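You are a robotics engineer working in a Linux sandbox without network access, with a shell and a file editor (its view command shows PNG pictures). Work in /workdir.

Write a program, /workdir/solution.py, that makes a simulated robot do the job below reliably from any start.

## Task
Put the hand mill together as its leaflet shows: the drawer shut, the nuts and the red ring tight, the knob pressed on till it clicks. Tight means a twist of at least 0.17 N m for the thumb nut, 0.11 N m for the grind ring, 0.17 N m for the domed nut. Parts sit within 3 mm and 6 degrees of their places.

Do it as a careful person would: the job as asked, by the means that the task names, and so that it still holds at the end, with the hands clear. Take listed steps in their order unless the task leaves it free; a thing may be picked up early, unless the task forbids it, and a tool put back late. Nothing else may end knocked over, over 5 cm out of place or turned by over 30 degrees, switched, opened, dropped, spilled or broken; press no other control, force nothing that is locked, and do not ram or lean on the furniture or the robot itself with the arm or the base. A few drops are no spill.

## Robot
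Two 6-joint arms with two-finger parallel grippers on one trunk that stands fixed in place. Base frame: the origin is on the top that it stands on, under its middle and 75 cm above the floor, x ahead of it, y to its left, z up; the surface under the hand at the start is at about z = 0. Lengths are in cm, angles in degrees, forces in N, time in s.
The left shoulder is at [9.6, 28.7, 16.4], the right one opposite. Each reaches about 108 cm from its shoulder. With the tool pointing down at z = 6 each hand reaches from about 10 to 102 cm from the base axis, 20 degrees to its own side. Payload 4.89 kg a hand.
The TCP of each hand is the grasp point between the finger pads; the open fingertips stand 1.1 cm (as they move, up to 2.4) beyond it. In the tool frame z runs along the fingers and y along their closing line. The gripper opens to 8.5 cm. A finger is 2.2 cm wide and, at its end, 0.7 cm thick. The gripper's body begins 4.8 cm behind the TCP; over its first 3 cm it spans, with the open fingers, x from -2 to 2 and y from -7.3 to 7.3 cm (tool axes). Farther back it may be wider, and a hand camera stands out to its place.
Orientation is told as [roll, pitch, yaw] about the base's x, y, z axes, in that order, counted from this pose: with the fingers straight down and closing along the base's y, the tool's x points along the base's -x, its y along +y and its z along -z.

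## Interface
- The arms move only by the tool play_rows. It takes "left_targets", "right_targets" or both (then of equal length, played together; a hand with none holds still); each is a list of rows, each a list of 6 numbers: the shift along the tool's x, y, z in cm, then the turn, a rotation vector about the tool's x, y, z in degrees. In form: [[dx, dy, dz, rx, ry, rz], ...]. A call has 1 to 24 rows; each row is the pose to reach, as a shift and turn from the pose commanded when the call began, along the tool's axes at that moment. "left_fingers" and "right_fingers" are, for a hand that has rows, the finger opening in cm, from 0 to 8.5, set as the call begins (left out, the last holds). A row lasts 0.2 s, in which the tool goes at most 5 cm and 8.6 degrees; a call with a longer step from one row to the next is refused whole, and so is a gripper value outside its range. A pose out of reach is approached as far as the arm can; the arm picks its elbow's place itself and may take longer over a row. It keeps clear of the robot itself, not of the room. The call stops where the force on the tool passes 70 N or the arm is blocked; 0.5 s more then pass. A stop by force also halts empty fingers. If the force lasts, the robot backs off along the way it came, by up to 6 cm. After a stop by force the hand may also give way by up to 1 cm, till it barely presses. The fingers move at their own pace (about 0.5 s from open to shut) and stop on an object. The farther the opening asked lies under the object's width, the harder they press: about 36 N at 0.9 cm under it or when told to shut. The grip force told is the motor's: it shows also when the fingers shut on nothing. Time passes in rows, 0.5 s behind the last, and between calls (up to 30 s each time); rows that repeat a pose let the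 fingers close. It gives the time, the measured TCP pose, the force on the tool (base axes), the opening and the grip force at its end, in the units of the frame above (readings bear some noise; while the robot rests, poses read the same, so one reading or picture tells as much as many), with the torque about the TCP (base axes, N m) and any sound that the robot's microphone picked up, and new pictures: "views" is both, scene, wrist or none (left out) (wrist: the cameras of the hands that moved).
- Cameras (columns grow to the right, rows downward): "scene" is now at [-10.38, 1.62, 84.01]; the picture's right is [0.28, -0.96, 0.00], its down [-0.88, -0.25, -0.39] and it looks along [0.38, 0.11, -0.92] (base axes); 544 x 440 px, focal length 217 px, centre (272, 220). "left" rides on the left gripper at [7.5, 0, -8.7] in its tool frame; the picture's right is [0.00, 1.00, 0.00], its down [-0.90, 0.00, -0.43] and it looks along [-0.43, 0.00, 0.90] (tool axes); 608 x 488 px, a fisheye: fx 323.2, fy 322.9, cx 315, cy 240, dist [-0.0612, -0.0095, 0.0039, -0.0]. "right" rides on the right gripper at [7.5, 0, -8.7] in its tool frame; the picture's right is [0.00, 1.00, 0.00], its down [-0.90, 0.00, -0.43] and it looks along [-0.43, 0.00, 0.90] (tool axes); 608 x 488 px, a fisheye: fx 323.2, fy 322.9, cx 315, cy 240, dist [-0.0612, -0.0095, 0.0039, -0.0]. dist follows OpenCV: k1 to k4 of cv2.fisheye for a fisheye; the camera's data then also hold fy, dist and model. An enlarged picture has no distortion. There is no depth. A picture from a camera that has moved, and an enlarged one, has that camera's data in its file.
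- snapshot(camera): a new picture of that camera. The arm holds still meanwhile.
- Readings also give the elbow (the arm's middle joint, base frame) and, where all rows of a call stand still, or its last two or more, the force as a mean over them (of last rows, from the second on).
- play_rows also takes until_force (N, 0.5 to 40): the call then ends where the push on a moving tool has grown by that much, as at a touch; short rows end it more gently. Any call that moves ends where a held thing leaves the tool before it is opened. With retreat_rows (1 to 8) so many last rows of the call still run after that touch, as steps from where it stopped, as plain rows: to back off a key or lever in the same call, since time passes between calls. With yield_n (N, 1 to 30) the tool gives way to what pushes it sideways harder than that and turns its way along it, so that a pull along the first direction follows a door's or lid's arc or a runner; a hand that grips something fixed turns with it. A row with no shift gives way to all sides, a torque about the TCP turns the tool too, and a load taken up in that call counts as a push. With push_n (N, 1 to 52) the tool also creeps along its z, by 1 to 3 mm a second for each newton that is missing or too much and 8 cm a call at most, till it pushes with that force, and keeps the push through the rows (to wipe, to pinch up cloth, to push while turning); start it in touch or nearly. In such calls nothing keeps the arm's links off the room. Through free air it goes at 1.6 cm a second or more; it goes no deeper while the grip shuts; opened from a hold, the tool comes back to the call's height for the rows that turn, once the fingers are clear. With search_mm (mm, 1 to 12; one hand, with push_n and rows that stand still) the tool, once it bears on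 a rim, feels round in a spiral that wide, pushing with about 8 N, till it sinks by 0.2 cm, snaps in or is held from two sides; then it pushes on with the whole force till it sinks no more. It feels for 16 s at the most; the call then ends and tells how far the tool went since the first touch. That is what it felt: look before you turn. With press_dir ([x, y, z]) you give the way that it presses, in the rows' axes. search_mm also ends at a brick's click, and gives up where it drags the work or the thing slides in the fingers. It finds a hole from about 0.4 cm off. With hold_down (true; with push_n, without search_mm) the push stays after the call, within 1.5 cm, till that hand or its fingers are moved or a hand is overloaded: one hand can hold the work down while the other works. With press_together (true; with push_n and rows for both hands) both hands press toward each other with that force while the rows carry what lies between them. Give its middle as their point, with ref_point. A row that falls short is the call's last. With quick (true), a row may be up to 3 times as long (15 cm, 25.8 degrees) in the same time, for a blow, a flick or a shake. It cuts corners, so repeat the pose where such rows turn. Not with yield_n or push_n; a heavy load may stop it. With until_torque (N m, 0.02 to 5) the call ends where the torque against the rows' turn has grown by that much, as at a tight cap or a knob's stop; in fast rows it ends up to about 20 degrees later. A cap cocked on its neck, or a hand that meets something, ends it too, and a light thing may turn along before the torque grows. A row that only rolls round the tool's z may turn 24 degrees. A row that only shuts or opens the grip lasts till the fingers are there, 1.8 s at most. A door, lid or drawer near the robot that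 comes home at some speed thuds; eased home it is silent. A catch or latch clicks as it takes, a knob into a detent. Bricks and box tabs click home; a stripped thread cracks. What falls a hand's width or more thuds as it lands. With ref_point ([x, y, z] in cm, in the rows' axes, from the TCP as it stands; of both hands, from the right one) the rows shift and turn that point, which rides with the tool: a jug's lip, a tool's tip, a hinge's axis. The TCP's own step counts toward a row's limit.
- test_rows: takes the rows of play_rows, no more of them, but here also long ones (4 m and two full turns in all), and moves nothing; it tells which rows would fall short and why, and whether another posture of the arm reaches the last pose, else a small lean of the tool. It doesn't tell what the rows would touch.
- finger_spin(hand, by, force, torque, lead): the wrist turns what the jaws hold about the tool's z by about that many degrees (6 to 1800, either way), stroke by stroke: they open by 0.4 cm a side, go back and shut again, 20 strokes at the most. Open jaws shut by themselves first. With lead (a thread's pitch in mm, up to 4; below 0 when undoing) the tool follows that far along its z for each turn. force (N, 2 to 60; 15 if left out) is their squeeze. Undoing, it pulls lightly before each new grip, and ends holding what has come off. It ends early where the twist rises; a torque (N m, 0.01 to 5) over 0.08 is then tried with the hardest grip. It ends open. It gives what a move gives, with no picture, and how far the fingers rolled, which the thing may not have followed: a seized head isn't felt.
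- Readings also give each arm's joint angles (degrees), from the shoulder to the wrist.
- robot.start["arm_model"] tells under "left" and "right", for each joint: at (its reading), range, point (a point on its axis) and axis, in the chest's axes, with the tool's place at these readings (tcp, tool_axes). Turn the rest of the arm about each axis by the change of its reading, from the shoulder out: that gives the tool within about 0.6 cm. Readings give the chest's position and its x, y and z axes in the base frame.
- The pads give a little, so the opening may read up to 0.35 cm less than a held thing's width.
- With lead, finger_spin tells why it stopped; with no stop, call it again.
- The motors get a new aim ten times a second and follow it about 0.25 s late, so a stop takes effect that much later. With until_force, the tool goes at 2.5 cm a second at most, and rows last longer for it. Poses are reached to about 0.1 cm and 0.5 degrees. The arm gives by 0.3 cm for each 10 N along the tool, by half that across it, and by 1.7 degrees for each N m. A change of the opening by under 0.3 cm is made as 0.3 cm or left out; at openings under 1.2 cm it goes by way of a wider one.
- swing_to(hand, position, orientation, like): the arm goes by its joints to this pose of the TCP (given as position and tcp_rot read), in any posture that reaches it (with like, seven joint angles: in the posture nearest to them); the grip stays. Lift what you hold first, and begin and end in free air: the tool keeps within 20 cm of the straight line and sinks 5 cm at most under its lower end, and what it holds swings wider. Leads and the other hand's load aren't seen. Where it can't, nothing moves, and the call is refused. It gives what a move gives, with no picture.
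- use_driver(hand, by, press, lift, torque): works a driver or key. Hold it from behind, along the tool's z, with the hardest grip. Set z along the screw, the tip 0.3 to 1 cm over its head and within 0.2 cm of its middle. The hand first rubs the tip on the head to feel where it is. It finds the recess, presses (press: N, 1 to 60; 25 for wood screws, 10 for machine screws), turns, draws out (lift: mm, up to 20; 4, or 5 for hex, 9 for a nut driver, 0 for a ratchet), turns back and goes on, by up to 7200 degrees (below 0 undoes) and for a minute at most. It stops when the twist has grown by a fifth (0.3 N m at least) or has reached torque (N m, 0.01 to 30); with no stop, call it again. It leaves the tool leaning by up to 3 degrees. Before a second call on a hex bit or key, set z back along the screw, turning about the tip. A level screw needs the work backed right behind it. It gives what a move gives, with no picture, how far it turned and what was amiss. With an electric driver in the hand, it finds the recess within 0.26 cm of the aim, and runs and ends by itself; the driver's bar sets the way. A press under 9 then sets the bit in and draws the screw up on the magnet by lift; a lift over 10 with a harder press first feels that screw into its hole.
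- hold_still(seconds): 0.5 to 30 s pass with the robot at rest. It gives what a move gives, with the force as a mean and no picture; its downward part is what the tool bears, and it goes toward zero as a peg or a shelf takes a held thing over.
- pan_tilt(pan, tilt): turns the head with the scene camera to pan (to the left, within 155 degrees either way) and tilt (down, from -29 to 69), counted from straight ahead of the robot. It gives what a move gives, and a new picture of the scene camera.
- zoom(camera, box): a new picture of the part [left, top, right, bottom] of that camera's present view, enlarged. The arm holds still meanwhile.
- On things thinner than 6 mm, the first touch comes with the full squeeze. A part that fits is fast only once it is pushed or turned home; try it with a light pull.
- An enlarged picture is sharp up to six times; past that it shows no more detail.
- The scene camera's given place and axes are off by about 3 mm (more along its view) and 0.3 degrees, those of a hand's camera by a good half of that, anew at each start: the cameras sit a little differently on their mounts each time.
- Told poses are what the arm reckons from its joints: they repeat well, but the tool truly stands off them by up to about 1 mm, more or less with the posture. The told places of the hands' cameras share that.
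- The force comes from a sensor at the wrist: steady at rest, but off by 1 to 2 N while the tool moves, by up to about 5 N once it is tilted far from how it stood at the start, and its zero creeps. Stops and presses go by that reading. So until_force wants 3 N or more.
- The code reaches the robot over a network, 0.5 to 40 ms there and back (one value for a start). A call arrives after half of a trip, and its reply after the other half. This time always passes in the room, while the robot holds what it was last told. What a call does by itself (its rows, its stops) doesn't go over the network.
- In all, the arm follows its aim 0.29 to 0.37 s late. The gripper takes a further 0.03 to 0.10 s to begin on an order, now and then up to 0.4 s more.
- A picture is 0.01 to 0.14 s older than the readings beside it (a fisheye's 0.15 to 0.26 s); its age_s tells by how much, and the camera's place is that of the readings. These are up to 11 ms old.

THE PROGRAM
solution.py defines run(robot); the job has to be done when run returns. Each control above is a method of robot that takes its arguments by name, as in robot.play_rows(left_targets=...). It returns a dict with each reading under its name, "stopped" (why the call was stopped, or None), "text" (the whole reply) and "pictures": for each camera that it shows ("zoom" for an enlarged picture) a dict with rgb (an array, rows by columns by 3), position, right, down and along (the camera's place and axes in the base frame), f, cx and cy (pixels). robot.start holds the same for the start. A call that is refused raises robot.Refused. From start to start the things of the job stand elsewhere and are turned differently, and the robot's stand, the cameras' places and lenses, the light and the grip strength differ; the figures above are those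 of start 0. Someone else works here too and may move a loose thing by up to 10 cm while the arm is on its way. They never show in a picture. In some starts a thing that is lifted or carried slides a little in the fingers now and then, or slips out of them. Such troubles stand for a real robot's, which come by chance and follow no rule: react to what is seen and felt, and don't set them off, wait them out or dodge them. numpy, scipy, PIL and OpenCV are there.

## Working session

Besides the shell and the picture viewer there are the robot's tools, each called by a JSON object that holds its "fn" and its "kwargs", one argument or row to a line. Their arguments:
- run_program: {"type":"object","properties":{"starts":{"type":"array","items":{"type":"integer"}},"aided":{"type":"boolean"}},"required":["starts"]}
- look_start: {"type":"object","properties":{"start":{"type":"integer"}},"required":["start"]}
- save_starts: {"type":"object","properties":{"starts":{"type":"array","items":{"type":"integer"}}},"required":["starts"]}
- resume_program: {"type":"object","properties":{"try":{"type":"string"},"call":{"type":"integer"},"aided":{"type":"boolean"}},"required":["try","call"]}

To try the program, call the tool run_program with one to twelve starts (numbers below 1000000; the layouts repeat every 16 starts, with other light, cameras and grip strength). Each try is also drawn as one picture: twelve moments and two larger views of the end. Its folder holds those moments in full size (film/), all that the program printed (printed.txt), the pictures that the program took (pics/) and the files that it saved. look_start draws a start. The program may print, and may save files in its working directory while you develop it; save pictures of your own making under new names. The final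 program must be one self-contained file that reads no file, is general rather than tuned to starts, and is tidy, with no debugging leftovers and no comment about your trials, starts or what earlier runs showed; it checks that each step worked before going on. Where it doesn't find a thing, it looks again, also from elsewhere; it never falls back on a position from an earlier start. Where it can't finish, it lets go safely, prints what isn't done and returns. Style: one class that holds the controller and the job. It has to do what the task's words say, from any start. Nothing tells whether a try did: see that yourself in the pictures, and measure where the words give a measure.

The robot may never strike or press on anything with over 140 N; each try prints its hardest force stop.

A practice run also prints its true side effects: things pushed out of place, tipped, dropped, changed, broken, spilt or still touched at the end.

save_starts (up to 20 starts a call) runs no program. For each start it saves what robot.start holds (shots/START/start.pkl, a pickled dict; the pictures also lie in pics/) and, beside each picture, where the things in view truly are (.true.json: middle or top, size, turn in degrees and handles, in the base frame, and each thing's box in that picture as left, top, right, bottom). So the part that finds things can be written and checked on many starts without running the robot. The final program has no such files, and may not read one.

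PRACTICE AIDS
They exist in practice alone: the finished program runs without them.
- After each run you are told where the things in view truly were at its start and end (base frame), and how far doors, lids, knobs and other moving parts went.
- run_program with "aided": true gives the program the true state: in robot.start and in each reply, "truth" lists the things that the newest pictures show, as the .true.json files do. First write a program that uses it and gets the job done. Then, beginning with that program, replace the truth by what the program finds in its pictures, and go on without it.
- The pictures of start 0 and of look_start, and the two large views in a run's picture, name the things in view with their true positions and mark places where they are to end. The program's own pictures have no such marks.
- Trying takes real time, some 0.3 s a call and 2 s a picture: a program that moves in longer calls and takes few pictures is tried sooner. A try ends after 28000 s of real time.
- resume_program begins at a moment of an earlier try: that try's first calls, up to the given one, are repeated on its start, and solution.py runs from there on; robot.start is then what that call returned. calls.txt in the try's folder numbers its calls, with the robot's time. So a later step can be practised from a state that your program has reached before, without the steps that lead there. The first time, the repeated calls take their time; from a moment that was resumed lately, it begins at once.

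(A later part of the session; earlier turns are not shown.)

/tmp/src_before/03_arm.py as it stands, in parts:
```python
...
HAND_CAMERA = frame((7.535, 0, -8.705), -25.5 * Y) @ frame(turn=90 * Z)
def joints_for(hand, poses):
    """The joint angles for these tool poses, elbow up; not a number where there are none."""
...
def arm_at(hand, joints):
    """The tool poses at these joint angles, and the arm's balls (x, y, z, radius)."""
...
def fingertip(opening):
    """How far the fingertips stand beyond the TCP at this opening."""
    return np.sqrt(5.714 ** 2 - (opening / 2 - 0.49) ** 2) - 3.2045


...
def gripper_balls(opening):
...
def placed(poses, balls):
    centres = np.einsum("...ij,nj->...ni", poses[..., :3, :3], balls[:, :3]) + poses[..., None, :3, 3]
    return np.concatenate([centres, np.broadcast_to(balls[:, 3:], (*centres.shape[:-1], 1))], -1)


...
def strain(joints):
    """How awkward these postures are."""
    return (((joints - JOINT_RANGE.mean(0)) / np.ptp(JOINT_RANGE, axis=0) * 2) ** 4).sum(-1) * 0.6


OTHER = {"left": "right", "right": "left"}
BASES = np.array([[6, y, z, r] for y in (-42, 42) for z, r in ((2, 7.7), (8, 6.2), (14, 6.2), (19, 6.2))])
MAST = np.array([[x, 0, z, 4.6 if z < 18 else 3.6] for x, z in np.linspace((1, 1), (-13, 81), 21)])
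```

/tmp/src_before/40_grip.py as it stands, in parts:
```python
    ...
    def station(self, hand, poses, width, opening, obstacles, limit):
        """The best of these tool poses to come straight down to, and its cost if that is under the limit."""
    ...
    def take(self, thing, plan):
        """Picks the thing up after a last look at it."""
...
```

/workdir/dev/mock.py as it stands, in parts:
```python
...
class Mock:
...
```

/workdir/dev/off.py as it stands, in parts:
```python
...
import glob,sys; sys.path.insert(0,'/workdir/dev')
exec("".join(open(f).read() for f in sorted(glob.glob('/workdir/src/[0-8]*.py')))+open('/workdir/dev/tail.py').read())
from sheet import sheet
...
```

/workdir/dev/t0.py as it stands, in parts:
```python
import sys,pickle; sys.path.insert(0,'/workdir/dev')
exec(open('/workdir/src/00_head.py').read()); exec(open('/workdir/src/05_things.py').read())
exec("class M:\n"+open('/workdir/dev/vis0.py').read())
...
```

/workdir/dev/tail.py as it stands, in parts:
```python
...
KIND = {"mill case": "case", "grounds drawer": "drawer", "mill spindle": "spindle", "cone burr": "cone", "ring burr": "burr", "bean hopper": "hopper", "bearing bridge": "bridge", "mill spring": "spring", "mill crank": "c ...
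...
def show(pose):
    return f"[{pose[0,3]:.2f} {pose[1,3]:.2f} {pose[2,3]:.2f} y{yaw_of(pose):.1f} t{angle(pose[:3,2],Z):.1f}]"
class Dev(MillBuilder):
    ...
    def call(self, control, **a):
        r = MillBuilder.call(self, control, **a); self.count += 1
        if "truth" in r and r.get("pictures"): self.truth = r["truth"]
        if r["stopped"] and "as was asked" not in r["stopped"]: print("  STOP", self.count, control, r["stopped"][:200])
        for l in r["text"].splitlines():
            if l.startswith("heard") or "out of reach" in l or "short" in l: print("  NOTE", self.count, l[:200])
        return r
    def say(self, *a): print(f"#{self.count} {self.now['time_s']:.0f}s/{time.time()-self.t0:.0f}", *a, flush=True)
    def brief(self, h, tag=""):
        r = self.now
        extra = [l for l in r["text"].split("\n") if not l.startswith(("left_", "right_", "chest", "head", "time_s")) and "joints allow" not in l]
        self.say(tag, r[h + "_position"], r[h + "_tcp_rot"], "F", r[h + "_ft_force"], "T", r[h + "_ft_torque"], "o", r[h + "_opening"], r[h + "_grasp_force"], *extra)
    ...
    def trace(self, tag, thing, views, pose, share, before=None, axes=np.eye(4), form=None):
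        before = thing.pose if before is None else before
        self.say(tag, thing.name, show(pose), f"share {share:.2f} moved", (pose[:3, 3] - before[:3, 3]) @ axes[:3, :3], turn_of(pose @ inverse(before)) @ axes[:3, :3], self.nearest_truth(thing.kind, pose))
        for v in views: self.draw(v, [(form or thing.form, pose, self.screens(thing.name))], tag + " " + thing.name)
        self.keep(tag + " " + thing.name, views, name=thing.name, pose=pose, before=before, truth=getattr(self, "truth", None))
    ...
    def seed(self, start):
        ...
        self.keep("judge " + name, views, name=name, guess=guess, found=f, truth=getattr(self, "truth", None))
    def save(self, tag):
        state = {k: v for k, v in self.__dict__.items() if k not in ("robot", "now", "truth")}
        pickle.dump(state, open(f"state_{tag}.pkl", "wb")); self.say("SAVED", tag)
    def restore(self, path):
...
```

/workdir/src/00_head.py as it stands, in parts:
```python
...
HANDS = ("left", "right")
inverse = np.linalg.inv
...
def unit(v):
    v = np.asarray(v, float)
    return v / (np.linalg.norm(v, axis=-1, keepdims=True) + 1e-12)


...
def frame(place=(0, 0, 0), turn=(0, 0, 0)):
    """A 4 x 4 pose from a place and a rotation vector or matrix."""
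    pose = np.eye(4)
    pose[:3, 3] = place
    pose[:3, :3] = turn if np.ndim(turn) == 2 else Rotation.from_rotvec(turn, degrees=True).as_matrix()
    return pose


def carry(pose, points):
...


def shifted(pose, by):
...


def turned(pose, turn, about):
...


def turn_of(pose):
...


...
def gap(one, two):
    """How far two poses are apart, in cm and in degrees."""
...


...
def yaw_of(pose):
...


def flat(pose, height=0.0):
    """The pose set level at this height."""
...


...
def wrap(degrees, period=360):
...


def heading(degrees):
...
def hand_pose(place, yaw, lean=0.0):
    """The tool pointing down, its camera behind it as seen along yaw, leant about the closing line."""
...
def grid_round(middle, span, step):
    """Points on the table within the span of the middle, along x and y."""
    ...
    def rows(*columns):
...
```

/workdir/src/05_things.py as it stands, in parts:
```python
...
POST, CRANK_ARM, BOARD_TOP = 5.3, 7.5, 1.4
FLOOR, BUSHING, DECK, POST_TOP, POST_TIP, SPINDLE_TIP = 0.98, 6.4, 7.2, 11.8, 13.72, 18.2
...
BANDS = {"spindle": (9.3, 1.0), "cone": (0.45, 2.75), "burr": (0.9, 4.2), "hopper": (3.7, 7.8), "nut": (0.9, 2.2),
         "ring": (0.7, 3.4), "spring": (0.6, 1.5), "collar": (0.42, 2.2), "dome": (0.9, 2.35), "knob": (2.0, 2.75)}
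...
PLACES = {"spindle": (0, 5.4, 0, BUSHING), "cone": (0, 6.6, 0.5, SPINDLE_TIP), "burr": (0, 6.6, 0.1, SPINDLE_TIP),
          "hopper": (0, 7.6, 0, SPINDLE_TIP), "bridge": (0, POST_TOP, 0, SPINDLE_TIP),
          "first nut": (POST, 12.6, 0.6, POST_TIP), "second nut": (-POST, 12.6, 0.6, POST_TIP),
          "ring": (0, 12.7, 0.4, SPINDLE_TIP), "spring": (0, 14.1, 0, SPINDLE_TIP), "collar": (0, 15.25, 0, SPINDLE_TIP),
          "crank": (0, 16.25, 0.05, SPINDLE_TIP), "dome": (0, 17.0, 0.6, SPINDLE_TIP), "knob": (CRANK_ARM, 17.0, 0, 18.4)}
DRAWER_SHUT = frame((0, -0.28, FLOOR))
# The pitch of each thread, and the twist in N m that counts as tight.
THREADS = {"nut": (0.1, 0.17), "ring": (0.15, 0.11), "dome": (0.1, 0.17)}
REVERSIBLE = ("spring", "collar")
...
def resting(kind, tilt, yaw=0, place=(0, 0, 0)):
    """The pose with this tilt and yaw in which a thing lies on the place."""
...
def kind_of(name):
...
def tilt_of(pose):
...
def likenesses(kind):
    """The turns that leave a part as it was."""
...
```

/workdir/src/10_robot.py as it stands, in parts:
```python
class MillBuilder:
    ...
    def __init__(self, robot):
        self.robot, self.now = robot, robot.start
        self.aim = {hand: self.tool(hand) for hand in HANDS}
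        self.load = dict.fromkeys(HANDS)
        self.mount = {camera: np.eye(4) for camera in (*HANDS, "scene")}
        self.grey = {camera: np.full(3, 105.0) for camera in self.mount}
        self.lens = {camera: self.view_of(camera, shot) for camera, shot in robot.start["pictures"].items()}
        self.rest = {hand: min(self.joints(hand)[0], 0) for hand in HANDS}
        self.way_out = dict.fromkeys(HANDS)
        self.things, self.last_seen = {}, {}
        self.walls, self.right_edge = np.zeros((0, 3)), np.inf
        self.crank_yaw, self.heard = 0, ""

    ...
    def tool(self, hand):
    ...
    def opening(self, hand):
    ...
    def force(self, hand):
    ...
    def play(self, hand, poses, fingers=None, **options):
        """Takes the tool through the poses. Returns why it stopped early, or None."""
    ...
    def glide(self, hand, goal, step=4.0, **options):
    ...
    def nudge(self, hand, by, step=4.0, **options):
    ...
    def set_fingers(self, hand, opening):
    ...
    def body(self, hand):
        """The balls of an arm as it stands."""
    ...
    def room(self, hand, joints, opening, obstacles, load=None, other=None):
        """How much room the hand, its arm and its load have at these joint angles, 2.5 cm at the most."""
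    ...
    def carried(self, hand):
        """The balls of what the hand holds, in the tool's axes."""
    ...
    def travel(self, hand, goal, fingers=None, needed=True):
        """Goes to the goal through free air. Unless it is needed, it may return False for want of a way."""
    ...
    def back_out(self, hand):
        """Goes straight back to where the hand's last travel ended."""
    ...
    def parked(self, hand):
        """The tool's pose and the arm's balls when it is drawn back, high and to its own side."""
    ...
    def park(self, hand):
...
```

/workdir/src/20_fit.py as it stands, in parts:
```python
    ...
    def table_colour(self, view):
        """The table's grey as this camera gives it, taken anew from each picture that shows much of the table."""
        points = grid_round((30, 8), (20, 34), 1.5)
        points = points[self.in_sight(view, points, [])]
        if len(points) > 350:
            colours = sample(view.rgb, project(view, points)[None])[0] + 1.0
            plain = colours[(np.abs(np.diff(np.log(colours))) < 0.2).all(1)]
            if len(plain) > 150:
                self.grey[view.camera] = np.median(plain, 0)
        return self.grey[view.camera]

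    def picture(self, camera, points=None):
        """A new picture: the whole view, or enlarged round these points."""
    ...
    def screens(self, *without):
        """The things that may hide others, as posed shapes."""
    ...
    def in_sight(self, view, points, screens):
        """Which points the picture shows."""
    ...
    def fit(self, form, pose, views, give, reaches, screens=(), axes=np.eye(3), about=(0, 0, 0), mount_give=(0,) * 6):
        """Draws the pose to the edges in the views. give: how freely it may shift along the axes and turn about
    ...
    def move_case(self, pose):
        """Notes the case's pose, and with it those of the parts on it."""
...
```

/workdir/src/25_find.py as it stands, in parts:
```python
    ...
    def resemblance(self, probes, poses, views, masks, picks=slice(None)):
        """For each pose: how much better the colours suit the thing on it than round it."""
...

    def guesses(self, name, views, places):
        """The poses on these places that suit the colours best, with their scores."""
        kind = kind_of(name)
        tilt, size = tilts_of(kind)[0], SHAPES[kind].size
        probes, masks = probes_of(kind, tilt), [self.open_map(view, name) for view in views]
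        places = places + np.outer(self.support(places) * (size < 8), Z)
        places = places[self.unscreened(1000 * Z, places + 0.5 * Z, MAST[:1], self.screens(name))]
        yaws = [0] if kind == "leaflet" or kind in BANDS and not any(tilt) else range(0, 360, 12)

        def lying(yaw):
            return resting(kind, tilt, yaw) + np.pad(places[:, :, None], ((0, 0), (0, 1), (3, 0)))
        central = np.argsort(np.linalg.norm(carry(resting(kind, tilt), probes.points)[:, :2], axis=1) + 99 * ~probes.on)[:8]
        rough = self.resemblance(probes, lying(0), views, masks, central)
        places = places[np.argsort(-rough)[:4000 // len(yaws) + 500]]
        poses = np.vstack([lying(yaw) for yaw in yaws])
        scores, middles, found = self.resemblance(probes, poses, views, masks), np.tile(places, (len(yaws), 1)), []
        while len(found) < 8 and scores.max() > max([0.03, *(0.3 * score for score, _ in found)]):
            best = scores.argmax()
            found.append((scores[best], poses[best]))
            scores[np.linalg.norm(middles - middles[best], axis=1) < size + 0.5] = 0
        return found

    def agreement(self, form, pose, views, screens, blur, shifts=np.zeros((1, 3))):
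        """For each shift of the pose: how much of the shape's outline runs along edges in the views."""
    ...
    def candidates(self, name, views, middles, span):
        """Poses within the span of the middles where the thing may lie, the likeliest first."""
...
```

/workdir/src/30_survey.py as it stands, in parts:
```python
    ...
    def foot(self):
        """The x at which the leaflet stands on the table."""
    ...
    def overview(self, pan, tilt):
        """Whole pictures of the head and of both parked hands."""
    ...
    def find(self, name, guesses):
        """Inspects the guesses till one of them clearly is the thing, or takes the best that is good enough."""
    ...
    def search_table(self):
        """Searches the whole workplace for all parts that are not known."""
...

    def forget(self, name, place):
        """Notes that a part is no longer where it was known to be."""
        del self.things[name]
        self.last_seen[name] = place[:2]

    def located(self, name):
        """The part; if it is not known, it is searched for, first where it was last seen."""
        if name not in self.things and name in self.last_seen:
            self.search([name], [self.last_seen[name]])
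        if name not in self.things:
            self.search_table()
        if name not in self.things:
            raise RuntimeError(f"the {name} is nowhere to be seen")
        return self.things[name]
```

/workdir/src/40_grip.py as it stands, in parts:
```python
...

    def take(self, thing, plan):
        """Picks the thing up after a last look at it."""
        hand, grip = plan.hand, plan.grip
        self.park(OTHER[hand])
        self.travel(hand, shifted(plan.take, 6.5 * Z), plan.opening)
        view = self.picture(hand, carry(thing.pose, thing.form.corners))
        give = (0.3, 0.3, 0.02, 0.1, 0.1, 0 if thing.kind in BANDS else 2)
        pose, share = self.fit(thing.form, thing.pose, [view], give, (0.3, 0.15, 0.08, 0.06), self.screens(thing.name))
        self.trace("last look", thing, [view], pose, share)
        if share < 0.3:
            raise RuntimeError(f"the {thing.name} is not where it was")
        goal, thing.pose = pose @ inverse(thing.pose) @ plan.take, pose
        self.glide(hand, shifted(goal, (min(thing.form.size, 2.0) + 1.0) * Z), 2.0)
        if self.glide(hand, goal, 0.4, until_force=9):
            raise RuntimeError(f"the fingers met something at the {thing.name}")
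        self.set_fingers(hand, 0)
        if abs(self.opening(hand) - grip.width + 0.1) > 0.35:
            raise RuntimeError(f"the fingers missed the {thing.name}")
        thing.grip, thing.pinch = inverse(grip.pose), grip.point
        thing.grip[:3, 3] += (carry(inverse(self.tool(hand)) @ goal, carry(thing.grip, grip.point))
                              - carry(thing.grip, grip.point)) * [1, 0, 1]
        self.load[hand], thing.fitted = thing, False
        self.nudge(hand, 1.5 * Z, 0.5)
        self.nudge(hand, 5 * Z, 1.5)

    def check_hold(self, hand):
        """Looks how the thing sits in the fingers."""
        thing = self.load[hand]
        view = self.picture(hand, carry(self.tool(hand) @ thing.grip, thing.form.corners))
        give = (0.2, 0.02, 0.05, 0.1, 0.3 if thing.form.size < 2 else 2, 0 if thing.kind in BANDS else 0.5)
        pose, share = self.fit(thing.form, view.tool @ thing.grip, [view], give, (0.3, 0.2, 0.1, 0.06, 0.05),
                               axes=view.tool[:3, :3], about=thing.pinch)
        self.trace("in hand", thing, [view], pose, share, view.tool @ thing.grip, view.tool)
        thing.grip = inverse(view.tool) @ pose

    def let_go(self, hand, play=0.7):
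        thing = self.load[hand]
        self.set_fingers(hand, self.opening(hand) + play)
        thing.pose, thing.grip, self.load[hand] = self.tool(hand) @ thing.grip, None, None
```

View /workdir/pics/a.png

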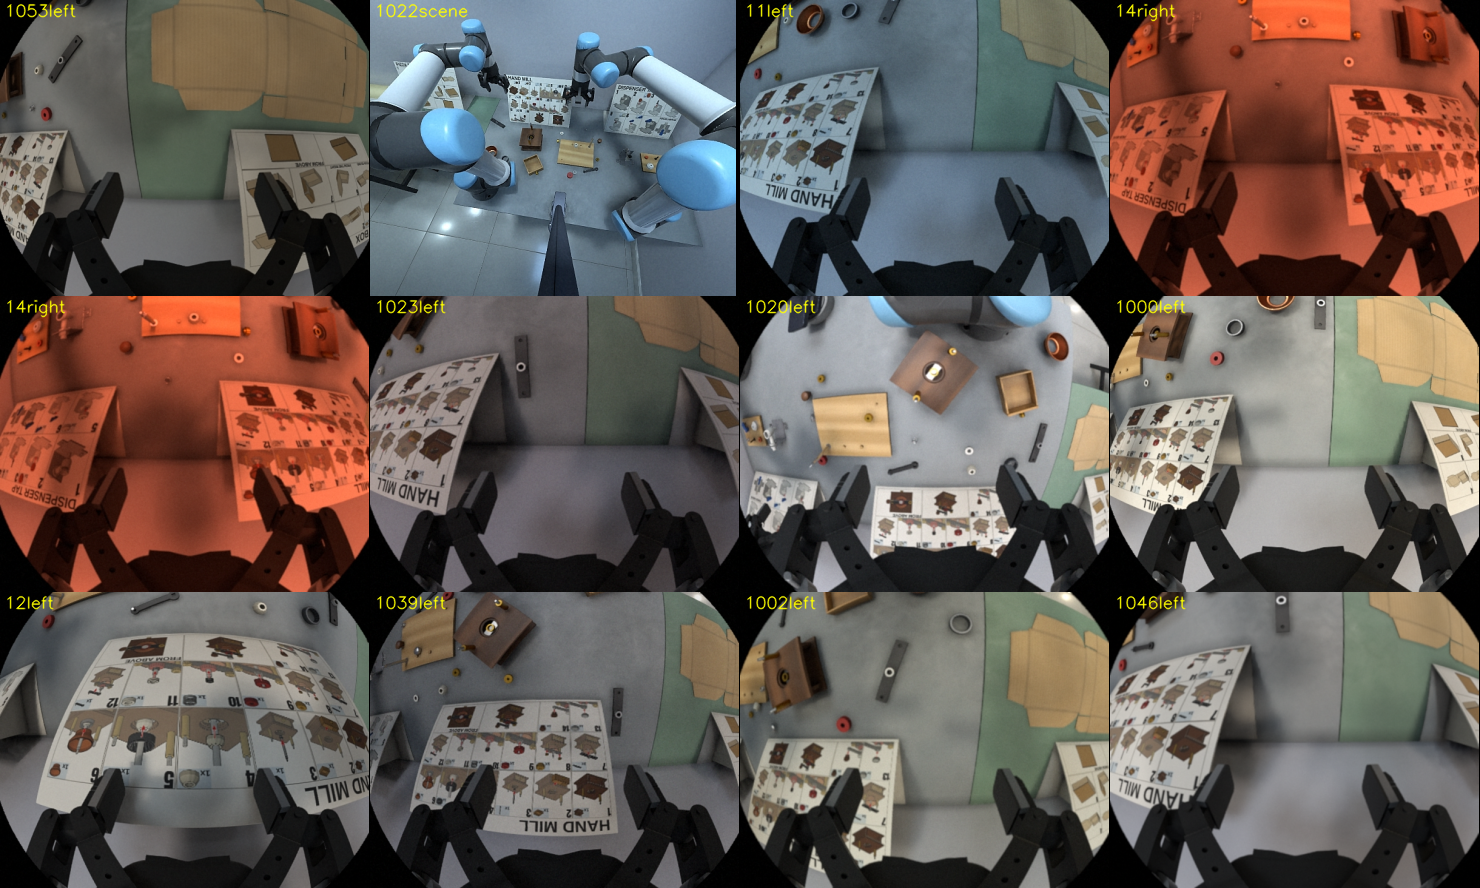

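```bash
cd /workdir && cat > dev/ed.py <<'E'
def sub(path, old, new, count=1):
    path='/workdir/'+path; s=open(path).read(); assert s.count(old)>=1,(path,old); open(path,'w').write(s.replace(old,new,count))
def cut(path, start, end, new):
    path='/workdir/'+path; s=open(path).read(); a=s.index(start); b=s.index(end,a) if end else len(s); open(path,'w').write(s[:a]+new+s[b:])
E
python - <<'E'
exec(open('/workdir/dev/ed.py').read())
sub('src/20_fit.py','''            plain = colours[(np.abs(np.diff(np.log(colours))) < 0.2).all(1)]
            if len(plain) > 150:
                self.grey[view.camera] = np.median(plain, 0)''','''            tints = np.diff(np.log(colours))
            alike = (np.abs(tints - tints[::10, None]) < 0.08).all(-1)
            self.grey[view.camera] = np.median(colours[alike[alike.sum(1).argmax()]], 0)''')
sub('src/25_find.py','''        scores, middles, found = self.resemblance(probes, poses, views, masks), np.tile(places, (len(yaws), 1)), []
''','''        middles, found = np.tile(places, (len(yaws), 1)), []
        scores = self.resemblance(probes, poses, views, masks) * self.likelihood(middles)
''')
sub('src/25_find.py','''    def guesses(self''','''    def likelihood(self, places):
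        """Places behind the leaflets' row or toward the neighbour's work count for less."""
        if "leaflet" not in self.things:
            return 1.0
        return 0.55 ** np.add(places[:, 0] > self.foot() + 1, places[:, 1] < self.right_edge, dtype=float)

    def guesses(self''')
sub('src/25_find.py','''        places = places[np.argsort(-rough)''','''        places = places[np.argsort(-rough * self.likelihood(places))''')
sub('src/10_robot.py','np.zeros((0, 3)), np.inf','np.zeros((0, 3)), np.inf')

cut('src/40_grip.py','    def take(self, thing, plan):',None,'''    def take(self, thing, plan):
        """Picks the thing up after a last look at it."""
        hand, grip = plan.hand, plan.grip
        self.park(OTHER[hand])
        self.travel(hand, shifted(plan.take, 6.5 * Z), plan.opening)
        view = self.picture(hand, carry(thing.pose, thing.form.corners))
        give = (0.3, 0.3, 0.02, 0.1, 0.1, 0 if thing.kind in BANDS else 2)
        pose, share = self.fit(thing.form, thing.pose, [view], give, (0.3, 0.15, 0.08, 0.06), self.screens(thing.name))
        self.trace("last look", thing, [view], pose, share)
        goal, thing.pose = pose @ inverse(thing.pose) @ plan.take, pose
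        trouble = "is not where it was"
        if share > 0.25:
            self.glide(hand, shifted(goal, (min(thing.form.size, 2.0) + 1.0) * Z), 2.0)
            trouble = "was met too early"
            if not (self.glide(hand, goal, 0.4, until_force=9) and gap(self.tool(hand), goal)[0] > 0.25):
                self.set_fingers(hand, 0)
                trouble = "was missed" if abs(self.opening(hand) - grip.width + 0.05) > min(0.35, grip.width / 2) else None
        if trouble:
            self.forget(thing)
            raise RuntimeError(f"the {thing.name} {trouble}")
        thing.grip, thing.pinch, thing.width, thing.home = inverse(grip.pose), grip.point, grip.width, self.aim[hand]
        thing.grip[:3, 3] += (carry(inverse(self.tool(hand)) @ goal, carry(thing.grip, grip.point))
                              - carry(thing.grip, grip.point)) * [1, 0, 1]
        self.load[hand], thing.fitted = thing, False
        if self.nudge(hand, 1.5 * Z, 0.5) or self.nudge(hand, 5 * Z, 1.5):
            raise RuntimeError(f"the {thing.name} did not come up")
        self.check_hold(hand)

    def holds(self, hand):
        return self.load[hand] is not None and self.opening(hand) > self.load[hand].width / 2

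    def check_hold(self, hand):
        """Looks how the thing sits in the fingers."""
        thing = self.load[hand]
        view = self.picture(hand, carry(self.tool(hand) @ thing.grip, thing.form.corners))
        give = (0.2, 0.02, 0.05, 0.1, 0.3 if thing.form.size < 2 else 2, 0 if thing.kind in BANDS else 0.5)
        if thing.kind == "case":
            give = (0.2, 0.2, 0.2, 3, 3, 3)
        pose, share = self.fit(thing.form, view.tool @ thing.grip, [view], give, (0.3, 0.2, 0.1, 0.06, 0.05),
                               axes=view.tool[:3, :3], about=thing.pinch)
        self.trace("in hand", thing, [view], pose, share, view.tool @ thing.grip, view.tool)
        if share < 0.2 or not self.holds(hand):
            raise RuntimeError(f"the {thing.name} has slipped")
        thing.grip = inverse(view.tool) @ pose

    def let_go(self, hand, play=0.7):
        thing = self.load[hand]
        thing.pose, thing.grip, self.load[hand] = self.tool(hand) @ thing.grip, None, None
        self.set_fingers(hand, self.opening(hand) + play)

    def set_down(self, hand, pose):
        """Brings the tool to the pose, lets its load touch the table, lets go and draws back."""
        self.travel(hand, shifted(pose, 1.5 * Z))
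        self.glide(hand, shifted(pose, -0.5 * Z), 0.2, until_force=4)
        self.let_go(hand)
        self.nudge(hand, 6 * Z, 1.5)

    # ---------------------------------------------------------------- setting parts upright
    def clearance(self, points, without):
        """How far these points of the table are from anything that stands on it."""
        others = self.obstacles(without).data
        others = np.vstack([others[others[:, 2] < 15], MAST[0, :3] + 6 * heading(np.arange(0, 360, 20))])
        return cKDTree(others[:, :2]).query(points[..., :2])[0]

    def work_places(self, step):
        """Points of the table within easy reach, clear of the arms' shoulders."""
        places = grid_round((self.foot() - 18, self.things["board"].pose[1, 3] + 18), (18, 32), step)
        return places[(np.linalg.norm(places[:, None, :2] - BASES[:, :2], axis=-1).min(1) > 30) & (places[:, 0] > 15)]

    def plan_turn(self, thing):
        """A plan that sets a tilted part upright on a free place, or else on its side as a step toward that."""
        if thing.kind not in BANDS:
            return None
        places = self.work_places(2.0)
        costs = (np.linalg.norm(places - thing.pose[:3, 3], axis=1) / 8 + np.abs(places[:, 0] - 35) / 8
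                 - np.minimum(self.clearance(places, [thing.name]) - thing.form.size, 6))
        for tilt, place in itertools.product((0, 90)[:1 + (tilt_of(thing.pose) > 115)], places[np.argsort(costs)[:25:8]]):
            goals = np.array([resting(thing.kind, tilt * X, yaw, place) for yaw in range(0, 360, 15)])
            if plan := self.plan(thing, np.vstack([goals, goals @ frame(turn=180 * Z)]) if tilt else goals):
                return plan
        return None

    def ready(self, name):
        """The part, found and lying the right way up. The spindle is taken however it lies."""
        for _ in range(5):
            thing = self.located(name)
            if tilt_of(thing.pose) < 5 or name == "spindle":
                return thing
            plan = self.plan_turn(thing)
            if plan is None:
                raise RuntimeError(f"the {name} cannot be set upright")
            self.say("turn over", name, plan.hand, plan.grip.lean, show(plan.take), show(plan.put))
            self.take(thing, plan)
            self.set_down(plan.hand, plan.put)
            self.forget(thing)
            self.find(name, [thing.pose])
        raise RuntimeError(f"the {name} does not stay upright")
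''')
cut('src/30_survey.py','    def forget(','    def located','''    def forget(self, thing):
        """Notes that a thing is no longer sure to be where it was."""
        self.last_seen[thing.name] = thing.pose[:2, 3]
        if thing.name != "case":
            del self.things[thing.name]

''')
E
cat > src/50_mount.py <<'E'

    # ---------------------------------------------------------------- bringing parts to the mill
    def seats(self, name):
        """The poses, in the case's axes, in which the part may come to rest on the mill."""
        x, height, above, _ = PLACES[name]
        yaw = self.crank_yaw if name in ("crank", "knob") else 0
        return frame(turn=yaw * Z) @ frame((x, 0, height + above)) @ likenesses(kind_of(name))

    def plan_seat(self, thing, hands=HANDS):
        steepest = 0 if thing.kind in (*THREADS, "knob") else 180
        goals = self.things["case"].pose @ self.seats(thing.name)
        return self.plan(thing, goals, steepest, hands) or self.plan(thing, goals)

    def find_mill(self, hand, near, key):
        """Looks at the mill from about this tool pose, so that the key point shows, and corrects the mill's pose."""
        case, load = self.things["case"], self.load[hand]
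        marks = np.vstack([key + 0.7 * heading(np.arange(0, 360, 45)),
                           carry(case.pose, [(x, y, DECK) for x in (-6.4, 0, 6.4) for y in (-6.4, 0, 6.4)]),
                           carry(case.pose, [(x, 0, POST_TIP) for x in (-POST, POST)])])
        obstacles, other, best, lowest = self.obstacles(), self.body(OTHER[hand]), None, np.inf
        for up, back in itertools.product((0, 3, 6, 10, 15), (0, 3, 6, 9, -3, -6, -9)):
            pose = shifted(near, up * Z - back * unit(near[:3, 0] * [1, 1, 0]))
            view = Record(**{**vars(self.lens[hand]), "pose": pose @ HAND_CAMERA})
            view.balls = placed(pose, gripper_balls(round(self.opening(hand), 1))[:-8])
            seen = self.in_sight(view, marks, [(load.form, pose @ load.grip, 0.3)] if load else [])
            cost = 3 * (1 - seen[:8].mean()) + 2 * (1 - seen[8:].mean()) + (up + abs(back)) / 25
            if cost < lowest and self.room(hand, joints_for(hand, [pose]), self.opening(hand), obstacles,
                                           self.carried(hand), other)[0] > 0.8:
                best, lowest = pose, cost
        if best is None:
            raise RuntimeError(f"the {hand} hand has no place to see the mill from")
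        self.travel(hand, best)
        view = self.picture(hand, marks)
        pose, share = self.fit(case.form, flat(case.pose), [view], (0.5, 0.5, 0.03, 0.03, 0.03, 2),
                               (0.9, 0.6, 0.35, 0.2, 0.12, 0.08, 0.06), self.screens("case"))
        self.trace("mill", case, [view], pose, share)
        if share < 0.25:
            self.forget(case)
            raise RuntimeError("the mill is not where it was")
        self.move_case(pose)
        spindle = self.things.get("spindle")
        if spindle and spindle.fitted:
            pose, share = self.fit(spindle.form, spindle.pose, [view], (0.03, 0.03, 0.02, 1.5, 1.5, 0),
                                   (0.6, 0.4, 0.25, 0.15, 0.08, 0.06), self.screens("spindle"), about=0.5 * Z)
            self.trace("tip", spindle, [view], pose, share)
            if share > 0.3:
                spindle.pose = pose

    def find_crank(self, hand):
        """Looks which way the crank points."""
        crank, case = self.things["crank"], self.things["case"]
        view = self.picture(hand, carry(crank.pose, crank.form.corners))
        poses = [turned(crank.pose, yaw * Z, crank.pose[:3, 3]) for yaw in range(-20, 21)]
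        pose = max(poses, key=lambda pose: self.agreement(crank.form, pose, [view], self.screens("crank"), 0.08)[0])
        pose, share = self.fit(crank.form, pose, [view], (0.05, 0.05, 0.05, 0.3, 0.5, 3), (0.3, 0.2, 0.1, 0.06), self.screens("crank"))
        self.trace("crank", crank, [view], pose, share)
        if share < 0.25:
            raise RuntimeError("the crank is not where it was")
        crank.pose, self.crank_yaw = pose, wrap(yaw_of(pose) - yaw_of(case.pose))

    def lower(self, hand, goal):
        """Takes the held part down through the goal till it meets something. Returns how far it stays above it."""
        thing = self.load[hand]
        self.glide(hand, shifted(goal, -0.9 * Z) @ inverse(thing.grip), 0.2, until_force=4)
        self.call("hold_still", seconds=0.5)
        if not self.holds(hand):
            raise RuntimeError(f"the {thing.name} has slipped")
        self.brief(hand, f"lowered {thing.name} {(self.tool(hand) @ thing.grip)[2, 3] - goal[2, 3]:.2f}")
        return (self.tool(hand) @ thing.grip)[2, 3] - goal[2, 3]

    def feel(self, hand):
        """Lets the held part feel round for its hole."""
        self.play(hand, [self.aim[hand]] * 2, push_n=8, search_mm=3, press_dir=[float(v) for v in -self.aim[hand][2, :3]])
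        self.brief(hand, "felt")

    def bring(self, name, hands=HANDS):
        """Takes the part and lowers it onto its place on the mill. Returns the hand, which still holds it."""
        thing, case = self.ready(name), self.things["case"]
        x, _, above, entry = PLACES[name]
        plan = self.plan_seat(thing, hands)
        if plan is None:
            self.forget(thing)
            raise RuntimeError(f"there is no way to take the {name}")
        hand, seat = plan.hand, inverse(case.pose) @ plan.put @ inverse(plan.grip.pose)
        self.say("plan", name, hand, "lean", plan.grip.lean, "cost", plan.grip.cost, show(plan.take), show(plan.put))
        self.take(thing, plan)
        for _ in range(3):
            top = shifted(case.pose @ seat, (entry - seat[2, 3]) * Z)
            self.find_mill(hand, shifted(top, 2 * Z) @ inverse(thing.grip), top[:3, 3])
            self.check_hold(hand)
            goal = case.pose @ seat
            if name == "knob":
                self.find_crank(hand)
                goal[:2, 3] = carry(self.things["crank"].pose, (CRANK_ARM, 0, 2))[:2]
            top = shifted(goal, (entry + 0.4 - seat[2, 3]) * Z)
            if entry == SPINDLE_TIP:
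                top[:2, 3] = carry(self.things["spindle"].pose, 12.8 * Z)[:2]
            self.travel(hand, shifted(top, Z) @ inverse(thing.grip))
            self.glide(hand, top @ inverse(thing.grip), 0.5)
            left = self.lower(hand, goal)
            if left > 0.28:
                self.feel(hand)
                left = self.lower(hand, goal)
            if -(0.9 if name == "knob" else 0.3 if thing.kind in THREADS else 0.3 + above) < left < 0.28:
                return hand
            self.back_out(hand)
        raise RuntimeError(f"the {name} does not go onto its place")

    def leave(self, hand, height):
        """Lets go of the part, which then sits at this height on the mill, and draws back."""
        thing = self.load[hand]
        self.let_go(hand)
        thing.pose, thing.fitted = flat(thing.pose, height), True
        self.back_out(hand)

    def put_on(self, name):
        self.leave(self.bring(name), PLACES[name][1])

    # ---------------------------------------------------------------- the drawer
    def pusher(self, y):
        """The pose in which the corner of the shut fingers stands at this y before the case, at the drawer's knob."""
        case = self.things["case"].pose
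        return hand_pose(carry(case, (0, y, FLOOR + 1.8)), yaw_of(case) + 90, -20) @ frame((1.05, 0, -2.3))

    def pushing_hand(self):
        """A hand that has room to push the drawer shut, or None."""
        for hand in sorted(HANDS, key=self.is_parked):
            joints = joints_for(hand, [self.pusher(y) for y in (-14, -11, -8)])
            if self.room(hand, joints, 0, self.obstacles(["drawer"]), None, self.parked(OTHER[hand])[1]).min() > 0.3:
                return hand
        return None

    def plan_drawer(self, drawer):
        """A plan to take the drawer and slide it into the case, or None if there is no room for that."""
        case = self.things["case"].pose
        if self.clearance(carry(case, DRAWER_LANE), ["case", "drawer"]).min() < 0.6 or not self.pushing_hand():
            return None
        plan = self.plan(drawer, case @ frame((0, -5.2, FLOOR + 0.12))[None])
        if plan:
            joints = joints_for(plan.hand, [shifted(plan.put, -back * case[:3, 1]) for back in (3.4, 6.8)])
            if self.room(plan.hand, joints, 0.4, self.obstacles(["drawer"]), None, self.parked(OTHER[plan.hand])[1]).min() > 0.3:
                return plan
        return None

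    def insert_drawer(self):
        """Carries the drawer by a side wall as far into the case as the fingers allow."""
        drawer, case = self.ready("drawer"), self.things["case"]
        plan = self.plan_drawer(drawer)
        if plan is None:
            raise RuntimeError("there is no room to put the drawer in")
        hand = plan.hand
        self.say("plan drawer", hand, "lean", plan.grip.lean, show(plan.take), show(plan.put))

        def at(y, up=0):
            return case.pose @ frame((0, y, FLOOR + 0.12 + up)) @ inverse(drawer.grip)
        self.take(drawer, plan)
        for _ in range(3):
            self.find_mill(hand, at(-12, 8), carry(case.pose, (0, -6.4, DECK)))
            self.travel(hand, at(-12))
            self.check_hold(hand)
            self.glide(hand, at(-12))
            for _ in range(4):
                self.glide(hand, at(-5.2), 0.3, until_force=4)
                self.brief(hand, "drawer in")
                if gap(self.tool(hand), at(-5.2))[0] < 0.4 and self.holds(hand):
                    self.let_go(hand, 1.2)
                    drawer.fitted = True
                    self.nudge(hand, 10 * Z, 2)
                    self.way_out[hand] = None
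                    return
            self.back_out(hand)
        raise RuntimeError("the drawer does not go into the case")

    def drawer_gap(self, hand):
        """Looks how far the drawer stands out of its shut place."""
        drawer, case = self.things["drawer"], self.things["case"]
        self.find_mill(hand, shifted(self.pusher(-14), 6 * Z), carry(case.pose, (0, -6.4, 3)))
        poses = [case.pose @ DRAWER_SHUT @ frame(-out * Y) for out in np.arange(0, 6.5, 0.1)]
        view = self.picture(hand, carry(case.pose, [(x, y, z) for x in (-6, 6) for y in (-13, -5) for z in (0, 6)]))
        scores = [self.agreement(drawer.form, pose, [view], self.screens("drawer"), 0.05)[0] for pose in poses]
        self.trace("drawer gap", drawer, [view], poses[np.argmax(scores)], max(scores))
        drawer.pose = poses[np.argmax(scores)]
        return np.argmax(scores) * 0.1

    def shut_drawer(self):
        """Pushes the drawer by its knob till it is seen to be shut."""
        hand = self.pushing_hand()
        if hand is None:
            raise RuntimeError("there is no room to push the drawer")
        self.park(OTHER[hand])
        for _ in range(3):
            out = self.drawer_gap(hand)
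            if out < 0.15:
                return
            self.travel(hand, self.pusher(-8.5 - out), 0)
            self.glide(hand, self.pusher(-7.6), 0.3, until_force=8)
            self.glide(hand, self.pusher(-6.75), 0.1, until_force=8)
            self.brief(hand, "pushed")
            self.things["drawer"].pose = self.things["case"].pose @ DRAWER_SHUT
            self.back_out(hand)
        raise RuntimeError("the drawer does not shut")
E
cat > src/55_screw.py <<'E'

    # ---------------------------------------------------------------- threads
    def roll(self, hand, degrees, step, fingers=None, wait=0, **options):
        """Turns the tool about its own axis, clockwise from above, after the fingers have had so many rows."""
        start, count = self.aim[hand], int(abs(degrees) / step) + 1
        turns = [start @ frame(turn=degrees * (k + 1) / count * Z) for k in range(count)]
        return self.play(hand, [start] * wait + turns, fingers, **options)

    def twist(self, hand):
        return self.now[hand + "_ft_torque"][2]

    def sweep(self, hand, name, other):
        """The widest stroke that the hand can make on a threaded part, with the other arm's balls where they are:
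        the yaw at which it begins and its span; or None."""
        kind, yaws = kind_of(name), np.arange(0, 360, 10)
        place = carry(self.things["case"].pose, (PLACES[name][0], 0, PLACES[name][1] + 0.5 + fingertip(BANDS[kind][1])))
        joints = joints_for(hand, [hand_pose(place, yaw) for yaw in yaws])
        free = self.room(hand, joints, BANDS[kind][1] + 0.8, self.obstacles([name, "crank"]), None, other) > 0.25
        for half in range(8, 2, -1):
            fits = np.all([np.roll(free, k) for k in range(-half, half + 1)], 0)
            if fits.any():
                return yaws[fits][np.abs(joints[fits, 5]).argmin()] + 10 * half, 20 * half
        return None

    def screw(self, hand, thing, start, span):
        """Runs a part that rests on its thread down to its seat, stroke by stroke, and tightens it."""
        (pitch, tight), (_, seat, above, _) = THREADS[thing.kind], PLACES[thing.name]
        width, height, turned_by = BANDS[thing.kind][1], thing.pose[2, 3], 0
        expected = max(height - seat, 0) / pitch * 360
        first = hand_pose(thing.pose[:3, 3] + (0.5 + fingertip(width)) * Z, start)
        self.travel(hand, shifted(first, 2.5 * Z), width + 0.8)
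        self.glide(hand, first, 0.8)
        while turned_by < expected + 900:
            top = self.aim[hand]
            stopped = self.roll(hand, span, 9 if turned_by + span > expected - 200 else 23, 0, 3, until_torque=0.08)
            if self.opening(hand) < width - 0.4:
                self.forget(thing)
                raise RuntimeError(f"the {thing.name} has left its thread")
            done = turn_of(inverse(top) @ self.aim[hand])[2]
            turned_by += done
            self.brief(hand, f"stroke {turned_by:.0f}")
            self.roll(hand, -done, 23, width + 0.8, 3 if stopped else 2)
            thing.pose[2, 3] = max(height - turned_by / 360 * pitch, seat)
            if stopped and (felt := self.tighten(hand, width, span, tight)):
                self.say("tight", thing.name, turned_by / 360, felt)
                if turned_by < expected - 540:
                    self.undo(hand, thing, span, turned_by + 360)
                    raise RuntimeError(f"the {thing.name} has jammed on its thread")
                thing.pose[2, 3] = seat
                self.back_out(hand)
                return
            if height - thing.pose[2, 3] - (first[2, 3] - self.aim[hand][2, 3]) > 0.1:
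                self.glide(hand, shifted(first, (thing.pose[2, 3] - height) * Z))
        thing.fitted, thing.pose[2, 3] = False, seat + above
        raise RuntimeError(f"the {thing.name} does not take its thread")

    def tighten(self, hand, width, span, tight):
        """Turns on in small steps till the twist is well over what counts as tight, then opens and turns back.
        Returns the greatest twist felt if that was enough."""
        top, zero, felt = self.aim[hand], self.twist(hand), [0.0]
        self.set_fingers(hand, 0)
        while 4 * len(felt) < min(span, 64) and max(felt) < tight + 0.07 and (len(felt) < 7 or max(felt) > 0.05):
            self.roll(hand, 4, 5)
            felt.append(self.twist(hand) - zero)
        self.say("felt", np.array(felt), zero)
        self.roll(hand, -turn_of(inverse(top) @ self.aim[hand])[2], 23, width + 0.8, 4)
        return max(felt) if max(felt) > tight + 0.025 else None

    def undo(self, hand, thing, span, degrees):
        """Unscrews a part, which then lies loose on its thread."""
        for _ in range(int(degrees / span) + 1):
            self.roll(hand, span, 23, BANDS[thing.kind][1] + 0.8, 2)
            self.roll(hand, -span, 12, 0, 3)
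        thing.fitted, thing.pose[2, 3] = False, sum(PLACES[thing.name][1:3])

    def start_thread(self, name, hands):
        """Sets the part on its thread unless it is there, and has one of these hands see where it sits."""
        case, (x, seat, above, entry) = self.things["case"], PLACES[name]
        if not (name in self.things and self.things[name].fitted):
            hand = self.bring(name, hands)
            self.leave(hand, seat + above)
            if hand in hands:
                return hand
        hand, thing = hands[0], self.things[name]
        self.park(OTHER[hand])
        start, span = self.sweep(hand, name, self.body(OTHER[hand]))
        self.find_mill(hand, hand_pose(carry(case.pose, (x, 0, entry + 5)), start - span / 2), carry(case.pose, (x, 0, entry)))
        thing.pose = case.pose @ frame((x, 0, thing.pose[2, 3]))
        return hand

    def screwing_hands(self, name):
        return [hand for hand in HANDS if self.sweep(hand, name, self.parked(OTHER[hand])[1])]

    def fasten(self, name):
        """Puts a thumb nut or the ring on and screws it tight."""
        hands = self.screwing_hands(name)
        if not hands:
            raise RuntimeError(f"there is no room to turn the {name}")
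        hand = self.start_thread(name, hands)
        self.screw(hand, self.things[name], *self.sweep(hand, name, self.parked(OTHER[hand])[1]))

    # ---------------------------------------------------------------- the crank, its nut and its knob
    def cages(self, crank_yaw):
        """The ways for one hand to keep the crank from turning, its fingers on both sides of the crank's end,
        while the other turns the domed nut; the roomiest first."""
        case, obstacles, ways = self.things["case"].pose, self.obstacles(["crank", "dome"]), []
        yaw = yaw_of(case) + crank_yaw
        end = carry(case, PLACES["crank"][1] * Z) + 7.6 * heading(yaw)
        for hand, lean in itertools.product(HANDS, (-60, 60, -45, -75, 75, 90, -90)):
            pose = hand_pose(end, yaw + 180 * (lean < 0), lean) @ frame((1.0 - fingertip(2.6)) * Z)
            joints = joints_for(OTHER[hand], [pose, pose @ frame(-5 * Z)])
            if self.room(OTHER[hand], joints, 2.6, obstacles).min() > 0.8 and strain(joints).max() < 1.2:
                arm = np.vstack([placed(pose, gripper_balls(2.6)), arm_at(OTHER[hand], joints[0])[1]])
                if stroke := self.sweep(hand, "dome", arm):
                    cost = strain(joints[0]) + (160 - stroke[1]) / 60 + abs(abs(lean) - 60) / 60
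                    ways.append(Record(hand=hand, pose=pose, stroke=stroke, cost=cost))
        return sorted(ways, key=lambda way: way.cost)

    def choose_crank_yaw(self):
        """Picks a direction for the crank in which it can be held; over a corner of the case if possible,
        so that the push on the knob does not tip the mill. Returns whether there is one."""
        options = [(way.cost + abs(yaw) / 180 + 1.5 * (yaw % 90 == 0), yaw)
                   for yaw in range(-135, 181, 45) for way in self.cages(yaw)[:1]]
        self.crank_yaw = min(options, default=(0, 0))[1]
        return bool(options)

    def square_spindle(self):
        """Turns the spindle's square to suit the crank, by shutting the fingers on it."""
        case = self.things["case"]
        for hand in sorted(HANDS, key=self.is_parked):
            place = carry(case.pose, (PLACES["spindle"][1] + 11.05 + fingertip(0.7)) * Z)
            poses = np.array([hand_pose(place, yaw_of(case.pose) + self.crank_yaw + yaw) for yaw in range(0, 360, 90)])
            pose, _ = self.station(hand, poses, 0.7, 2.0, self.obstacles(["collar"]), np.inf)
            if pose is not None:
                self.park(OTHER[hand])
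                pose = inverse(case.pose) @ pose
                self.find_mill(hand, shifted(case.pose @ pose, 5 * Z), carry(case.pose, SPINDLE_TIP * Z))
                self.travel(hand, shifted(case.pose @ pose, 3 * Z), 2.0)
                self.glide(hand, case.pose @ pose, 1.0)
                for turn in (0, 25, -25):
                    self.roll(hand, turn, 8, 0, 3)
                    self.roll(hand, -turn, 8)
                    flats = self.opening(hand) < 0.8
                    self.brief(hand, "square")
                    self.set_fingers(hand, 2.0)
                    if flats:
                        self.back_out(hand)
                        return
        raise RuntimeError("the spindle's square cannot be set")

    def fit_crank(self):
        self.choose_crank_yaw()
        self.say("crank yaw", self.crank_yaw)
        self.square_spindle()
        self.put_on("crank")

    def fasten_dome(self):
        """Screws the domed nut tight while the other hand keeps the crank from turning."""
        ways = self.cages(self.crank_yaw)
        if not ways:
            raise RuntimeError("there is no room to hold the crank")
        hand = self.start_thread("dome", [ways[0].hand])
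        holder, dome = OTHER[hand], self.things["dome"]
        for way in self.cages(self.crank_yaw):
            if way.hand == hand:
                self.travel(hand, hand_pose(dome.pose[:3, 3] + 6 * Z, way.stroke[0] - way.stroke[1] / 2))
                if self.travel(holder, way.pose @ frame(-5 * Z), 2.6, needed=False):
                    if self.glide(holder, way.pose, 1.0, until_force=8):
                        raise RuntimeError("the fingers met the crank")
                    self.screw(hand, dome, *way.stroke)
                    self.back_out(holder)
                    self.park(holder)
                    return
        raise RuntimeError("the other hand does not get to the crank")

    def press_knob(self):
        """Sets the knob on the crank's pin and presses till it clicks."""
        hand = self.bring("knob")
        self.heard, zero = "", self.force(hand)[2]
        for _ in range(25):
            self.nudge(hand, -0.12 * Z)
            self.brief(hand, "press")
            if self.heard or self.force(hand)[2] - zero > 32:
                break
        if not any(sound in self.heard for sound in ("snap", "click")):
            raise RuntimeError("the knob does not click")
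        knob = self.load[hand]
        self.nudge(hand, (PLACES["knob"][1] - 0.5 - (self.tool(hand) @ knob.grip)[2, 3]) * Z, 0.2)
        self.leave(hand, PLACES["knob"][1])

    def turn_crank(self):
        """Turns the crank by its knob to lie along the bridge, as the leaflet draws it."""
        case, crank, knob = (self.things[name] for name in ("case", "crank", "knob"))
        width, obstacles = BANDS["knob"][1] + 0.35, self.obstacles(["crank", "knob"])

        def arc(side):
            count = int(abs(self.crank_yaw) / 6) + 2
            return [hand_pose(carry(case.pose, CRANK_ARM * heading(yaw) + (18.2 + fingertip(width)) * Z), yaw_of(case.pose) + yaw + side)
                    for yaw in np.linspace(self.crank_yaw, -np.sign(self.crank_yaw) * 1.3, count)]
        for hand, side in itertools.product(sorted(HANDS, key=self.is_parked), (0, 180)):
            joints = joints_for(hand, arc(side))
            if self.room(hand, joints, width, obstacles, None, self.parked(OTHER[hand])[1]).min() > 0.5 and np.ptp(joints[:, 5]) < 200:
                self.park(OTHER[hand])
                self.travel(hand, shifted(arc(side)[0], 3.5 * Z), width + 1.2)
                self.glide(hand, arc(side)[0], 0.8, until_force=8)
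                self.set_fingers(hand, width)
                self.play(hand, [*arc(side), arc(side)[-1]])
                self.set_fingers(hand, width + 1.2)
                self.nudge(hand, 5 * Z, 1.5)
                for thing in (crank, knob):
                    thing.pose = turned(thing.pose, -self.crank_yaw * Z, case.pose[:3, 3])
                self.crank_yaw, self.way_out[hand] = 0, None
                return
E
cat > src/60_job.py <<'E'

    # ---------------------------------------------------------------- a place for the mill
    def suits(self, pose):
        """Whether there would be room for every step with the case at this pose."""
        if np.linalg.norm(pose[:2, 3] - BASES[:, :2], axis=1).min() < 29:
            return False
        real, self.things = self.things, {name: Record(**vars(thing)) for name, thing in self.things.items()}
        try:
            self.move_case(pose)
            if not (self.plan_drawer(self.things["drawer"]) and self.choose_crank_yaw()):
                self.say("   no room for drawer or cage")
                return False
            self.things["drawer"].pose = pose @ DRAWER_SHUT
            for name in filter(self.things.__contains__, PLACES):
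                thing = self.things[name]
                plan = self.plan_seat(thing) if tilt_of(thing.pose) < 5 or name == "spindle" else self.plan_turn(thing)
                if not plan or thing.kind in THREADS and not self.screwing_hands(name):
                    self.say("   no room for", name)
                    return False
                thing.pose = pose @ self.seats(name)[0]
            return True
        finally:
            self.things = real

    def case_spots(self):
        """Poses on the free table for the case with the drawer's lane before it, the handiest first."""
        case, places = self.things["case"].pose, self.work_places(1.5)
        poses = np.array([frame(place, yaw * Z) for place in places for yaw in yaw_of(case) + np.arange(0, 360, 15)])
        beside, before = (self.clearance(points @ poses[:, :3, :3].transpose(0, 2, 1) + poses[:, None, :3, 3], without).min(1)
                          for points, without in ((grid_round((0, 0), 6.4, 1.6), ["case"]), (DRAWER_LANE, ["case", "drawer"])))
        turns = np.abs(wrap(np.degrees(np.arctan2(poses[:, 1, 0], poses[:, 0, 0])) - yaw_of(case)))
        costs = (np.linalg.norm(poses[:, :2, 3] - (36, 5), axis=1) / 8 + turns / 120 + np.linalg.norm(poses[:, :2, 3] - case[:2, 3], axis=1) / 30
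                 - np.minimum(beside, 4) / 2 - np.minimum(before, 3) / 2)
        costs[(beside < 1.3) | (before < 1.2)] = np.inf
        while np.isfinite(costs.min()):
            best = costs.argmin()
            yield poses[best]
            costs[np.abs(poses - poses[best])[:, :2, [0, 3]].max(1) @ (8, 1) < 4.5] = np.inf

    def place_case(self):
        """Lifts the case by a post to a better place if there is no room to work where it stands."""
        case = self.things["case"]
        self.ready("drawer")
        if self.suits(case.pose):
            return
        for pose in itertools.islice(self.case_spots(), 30):
            self.say("spot", show(pose))
            if (plan := self.plan(case, pose[None], 0)) and self.suits(pose):
                self.say("move case", plan.hand, show(plan.take), show(plan.put))
                self.take(case, plan)
                self.set_down(plan.hand, pose @ inverse(case.grip))
                self.find_mill(plan.hand, self.aim[plan.hand], carry(case.pose, DECK * Z))
                self.search_table()
                return

    def regain_mill(self):
        """Finds the mill again after it has been moved."""
        views, case = self.overview(15, 66), self.things["case"]
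        mill = {name: self.things.pop(name) for name, thing in list(self.things.items()) if thing.fitted}
        poses = self.candidates("case", views, [self.last_seen.pop("case")], 14)
        self.things.update(mill)
        for pose in poses[:1]:
            self.move_case(frame(pose[:3, 3], (yaw_of(case.pose) + wrap(yaw_of(pose) - yaw_of(case.pose), 90)) * Z))

    # ---------------------------------------------------------------- the job
    def recover(self):
        """Backs both hands out of the work, and sets down what they still hold."""
        for hand in HANDS:
            thing, self.aim[hand] = self.load[hand], self.tool(hand)
            if thing:
                self.set_fingers(hand, 0)
            if thing and not self.holds(hand):
                self.let_go(hand)
                self.forget(thing)
            elif not thing and self.way_out[hand] is not None:
                self.set_fingers(hand, self.opening(hand) + 0.8)
            self.back_out(hand)
        for hand, thing in self.load.items():
            if thing:
                self.set_down(hand, thing.home)
                self.forget(thing)
        if "case" in self.last_seen:
            self.regain_mill()

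    def attempt(self, step, *arguments):
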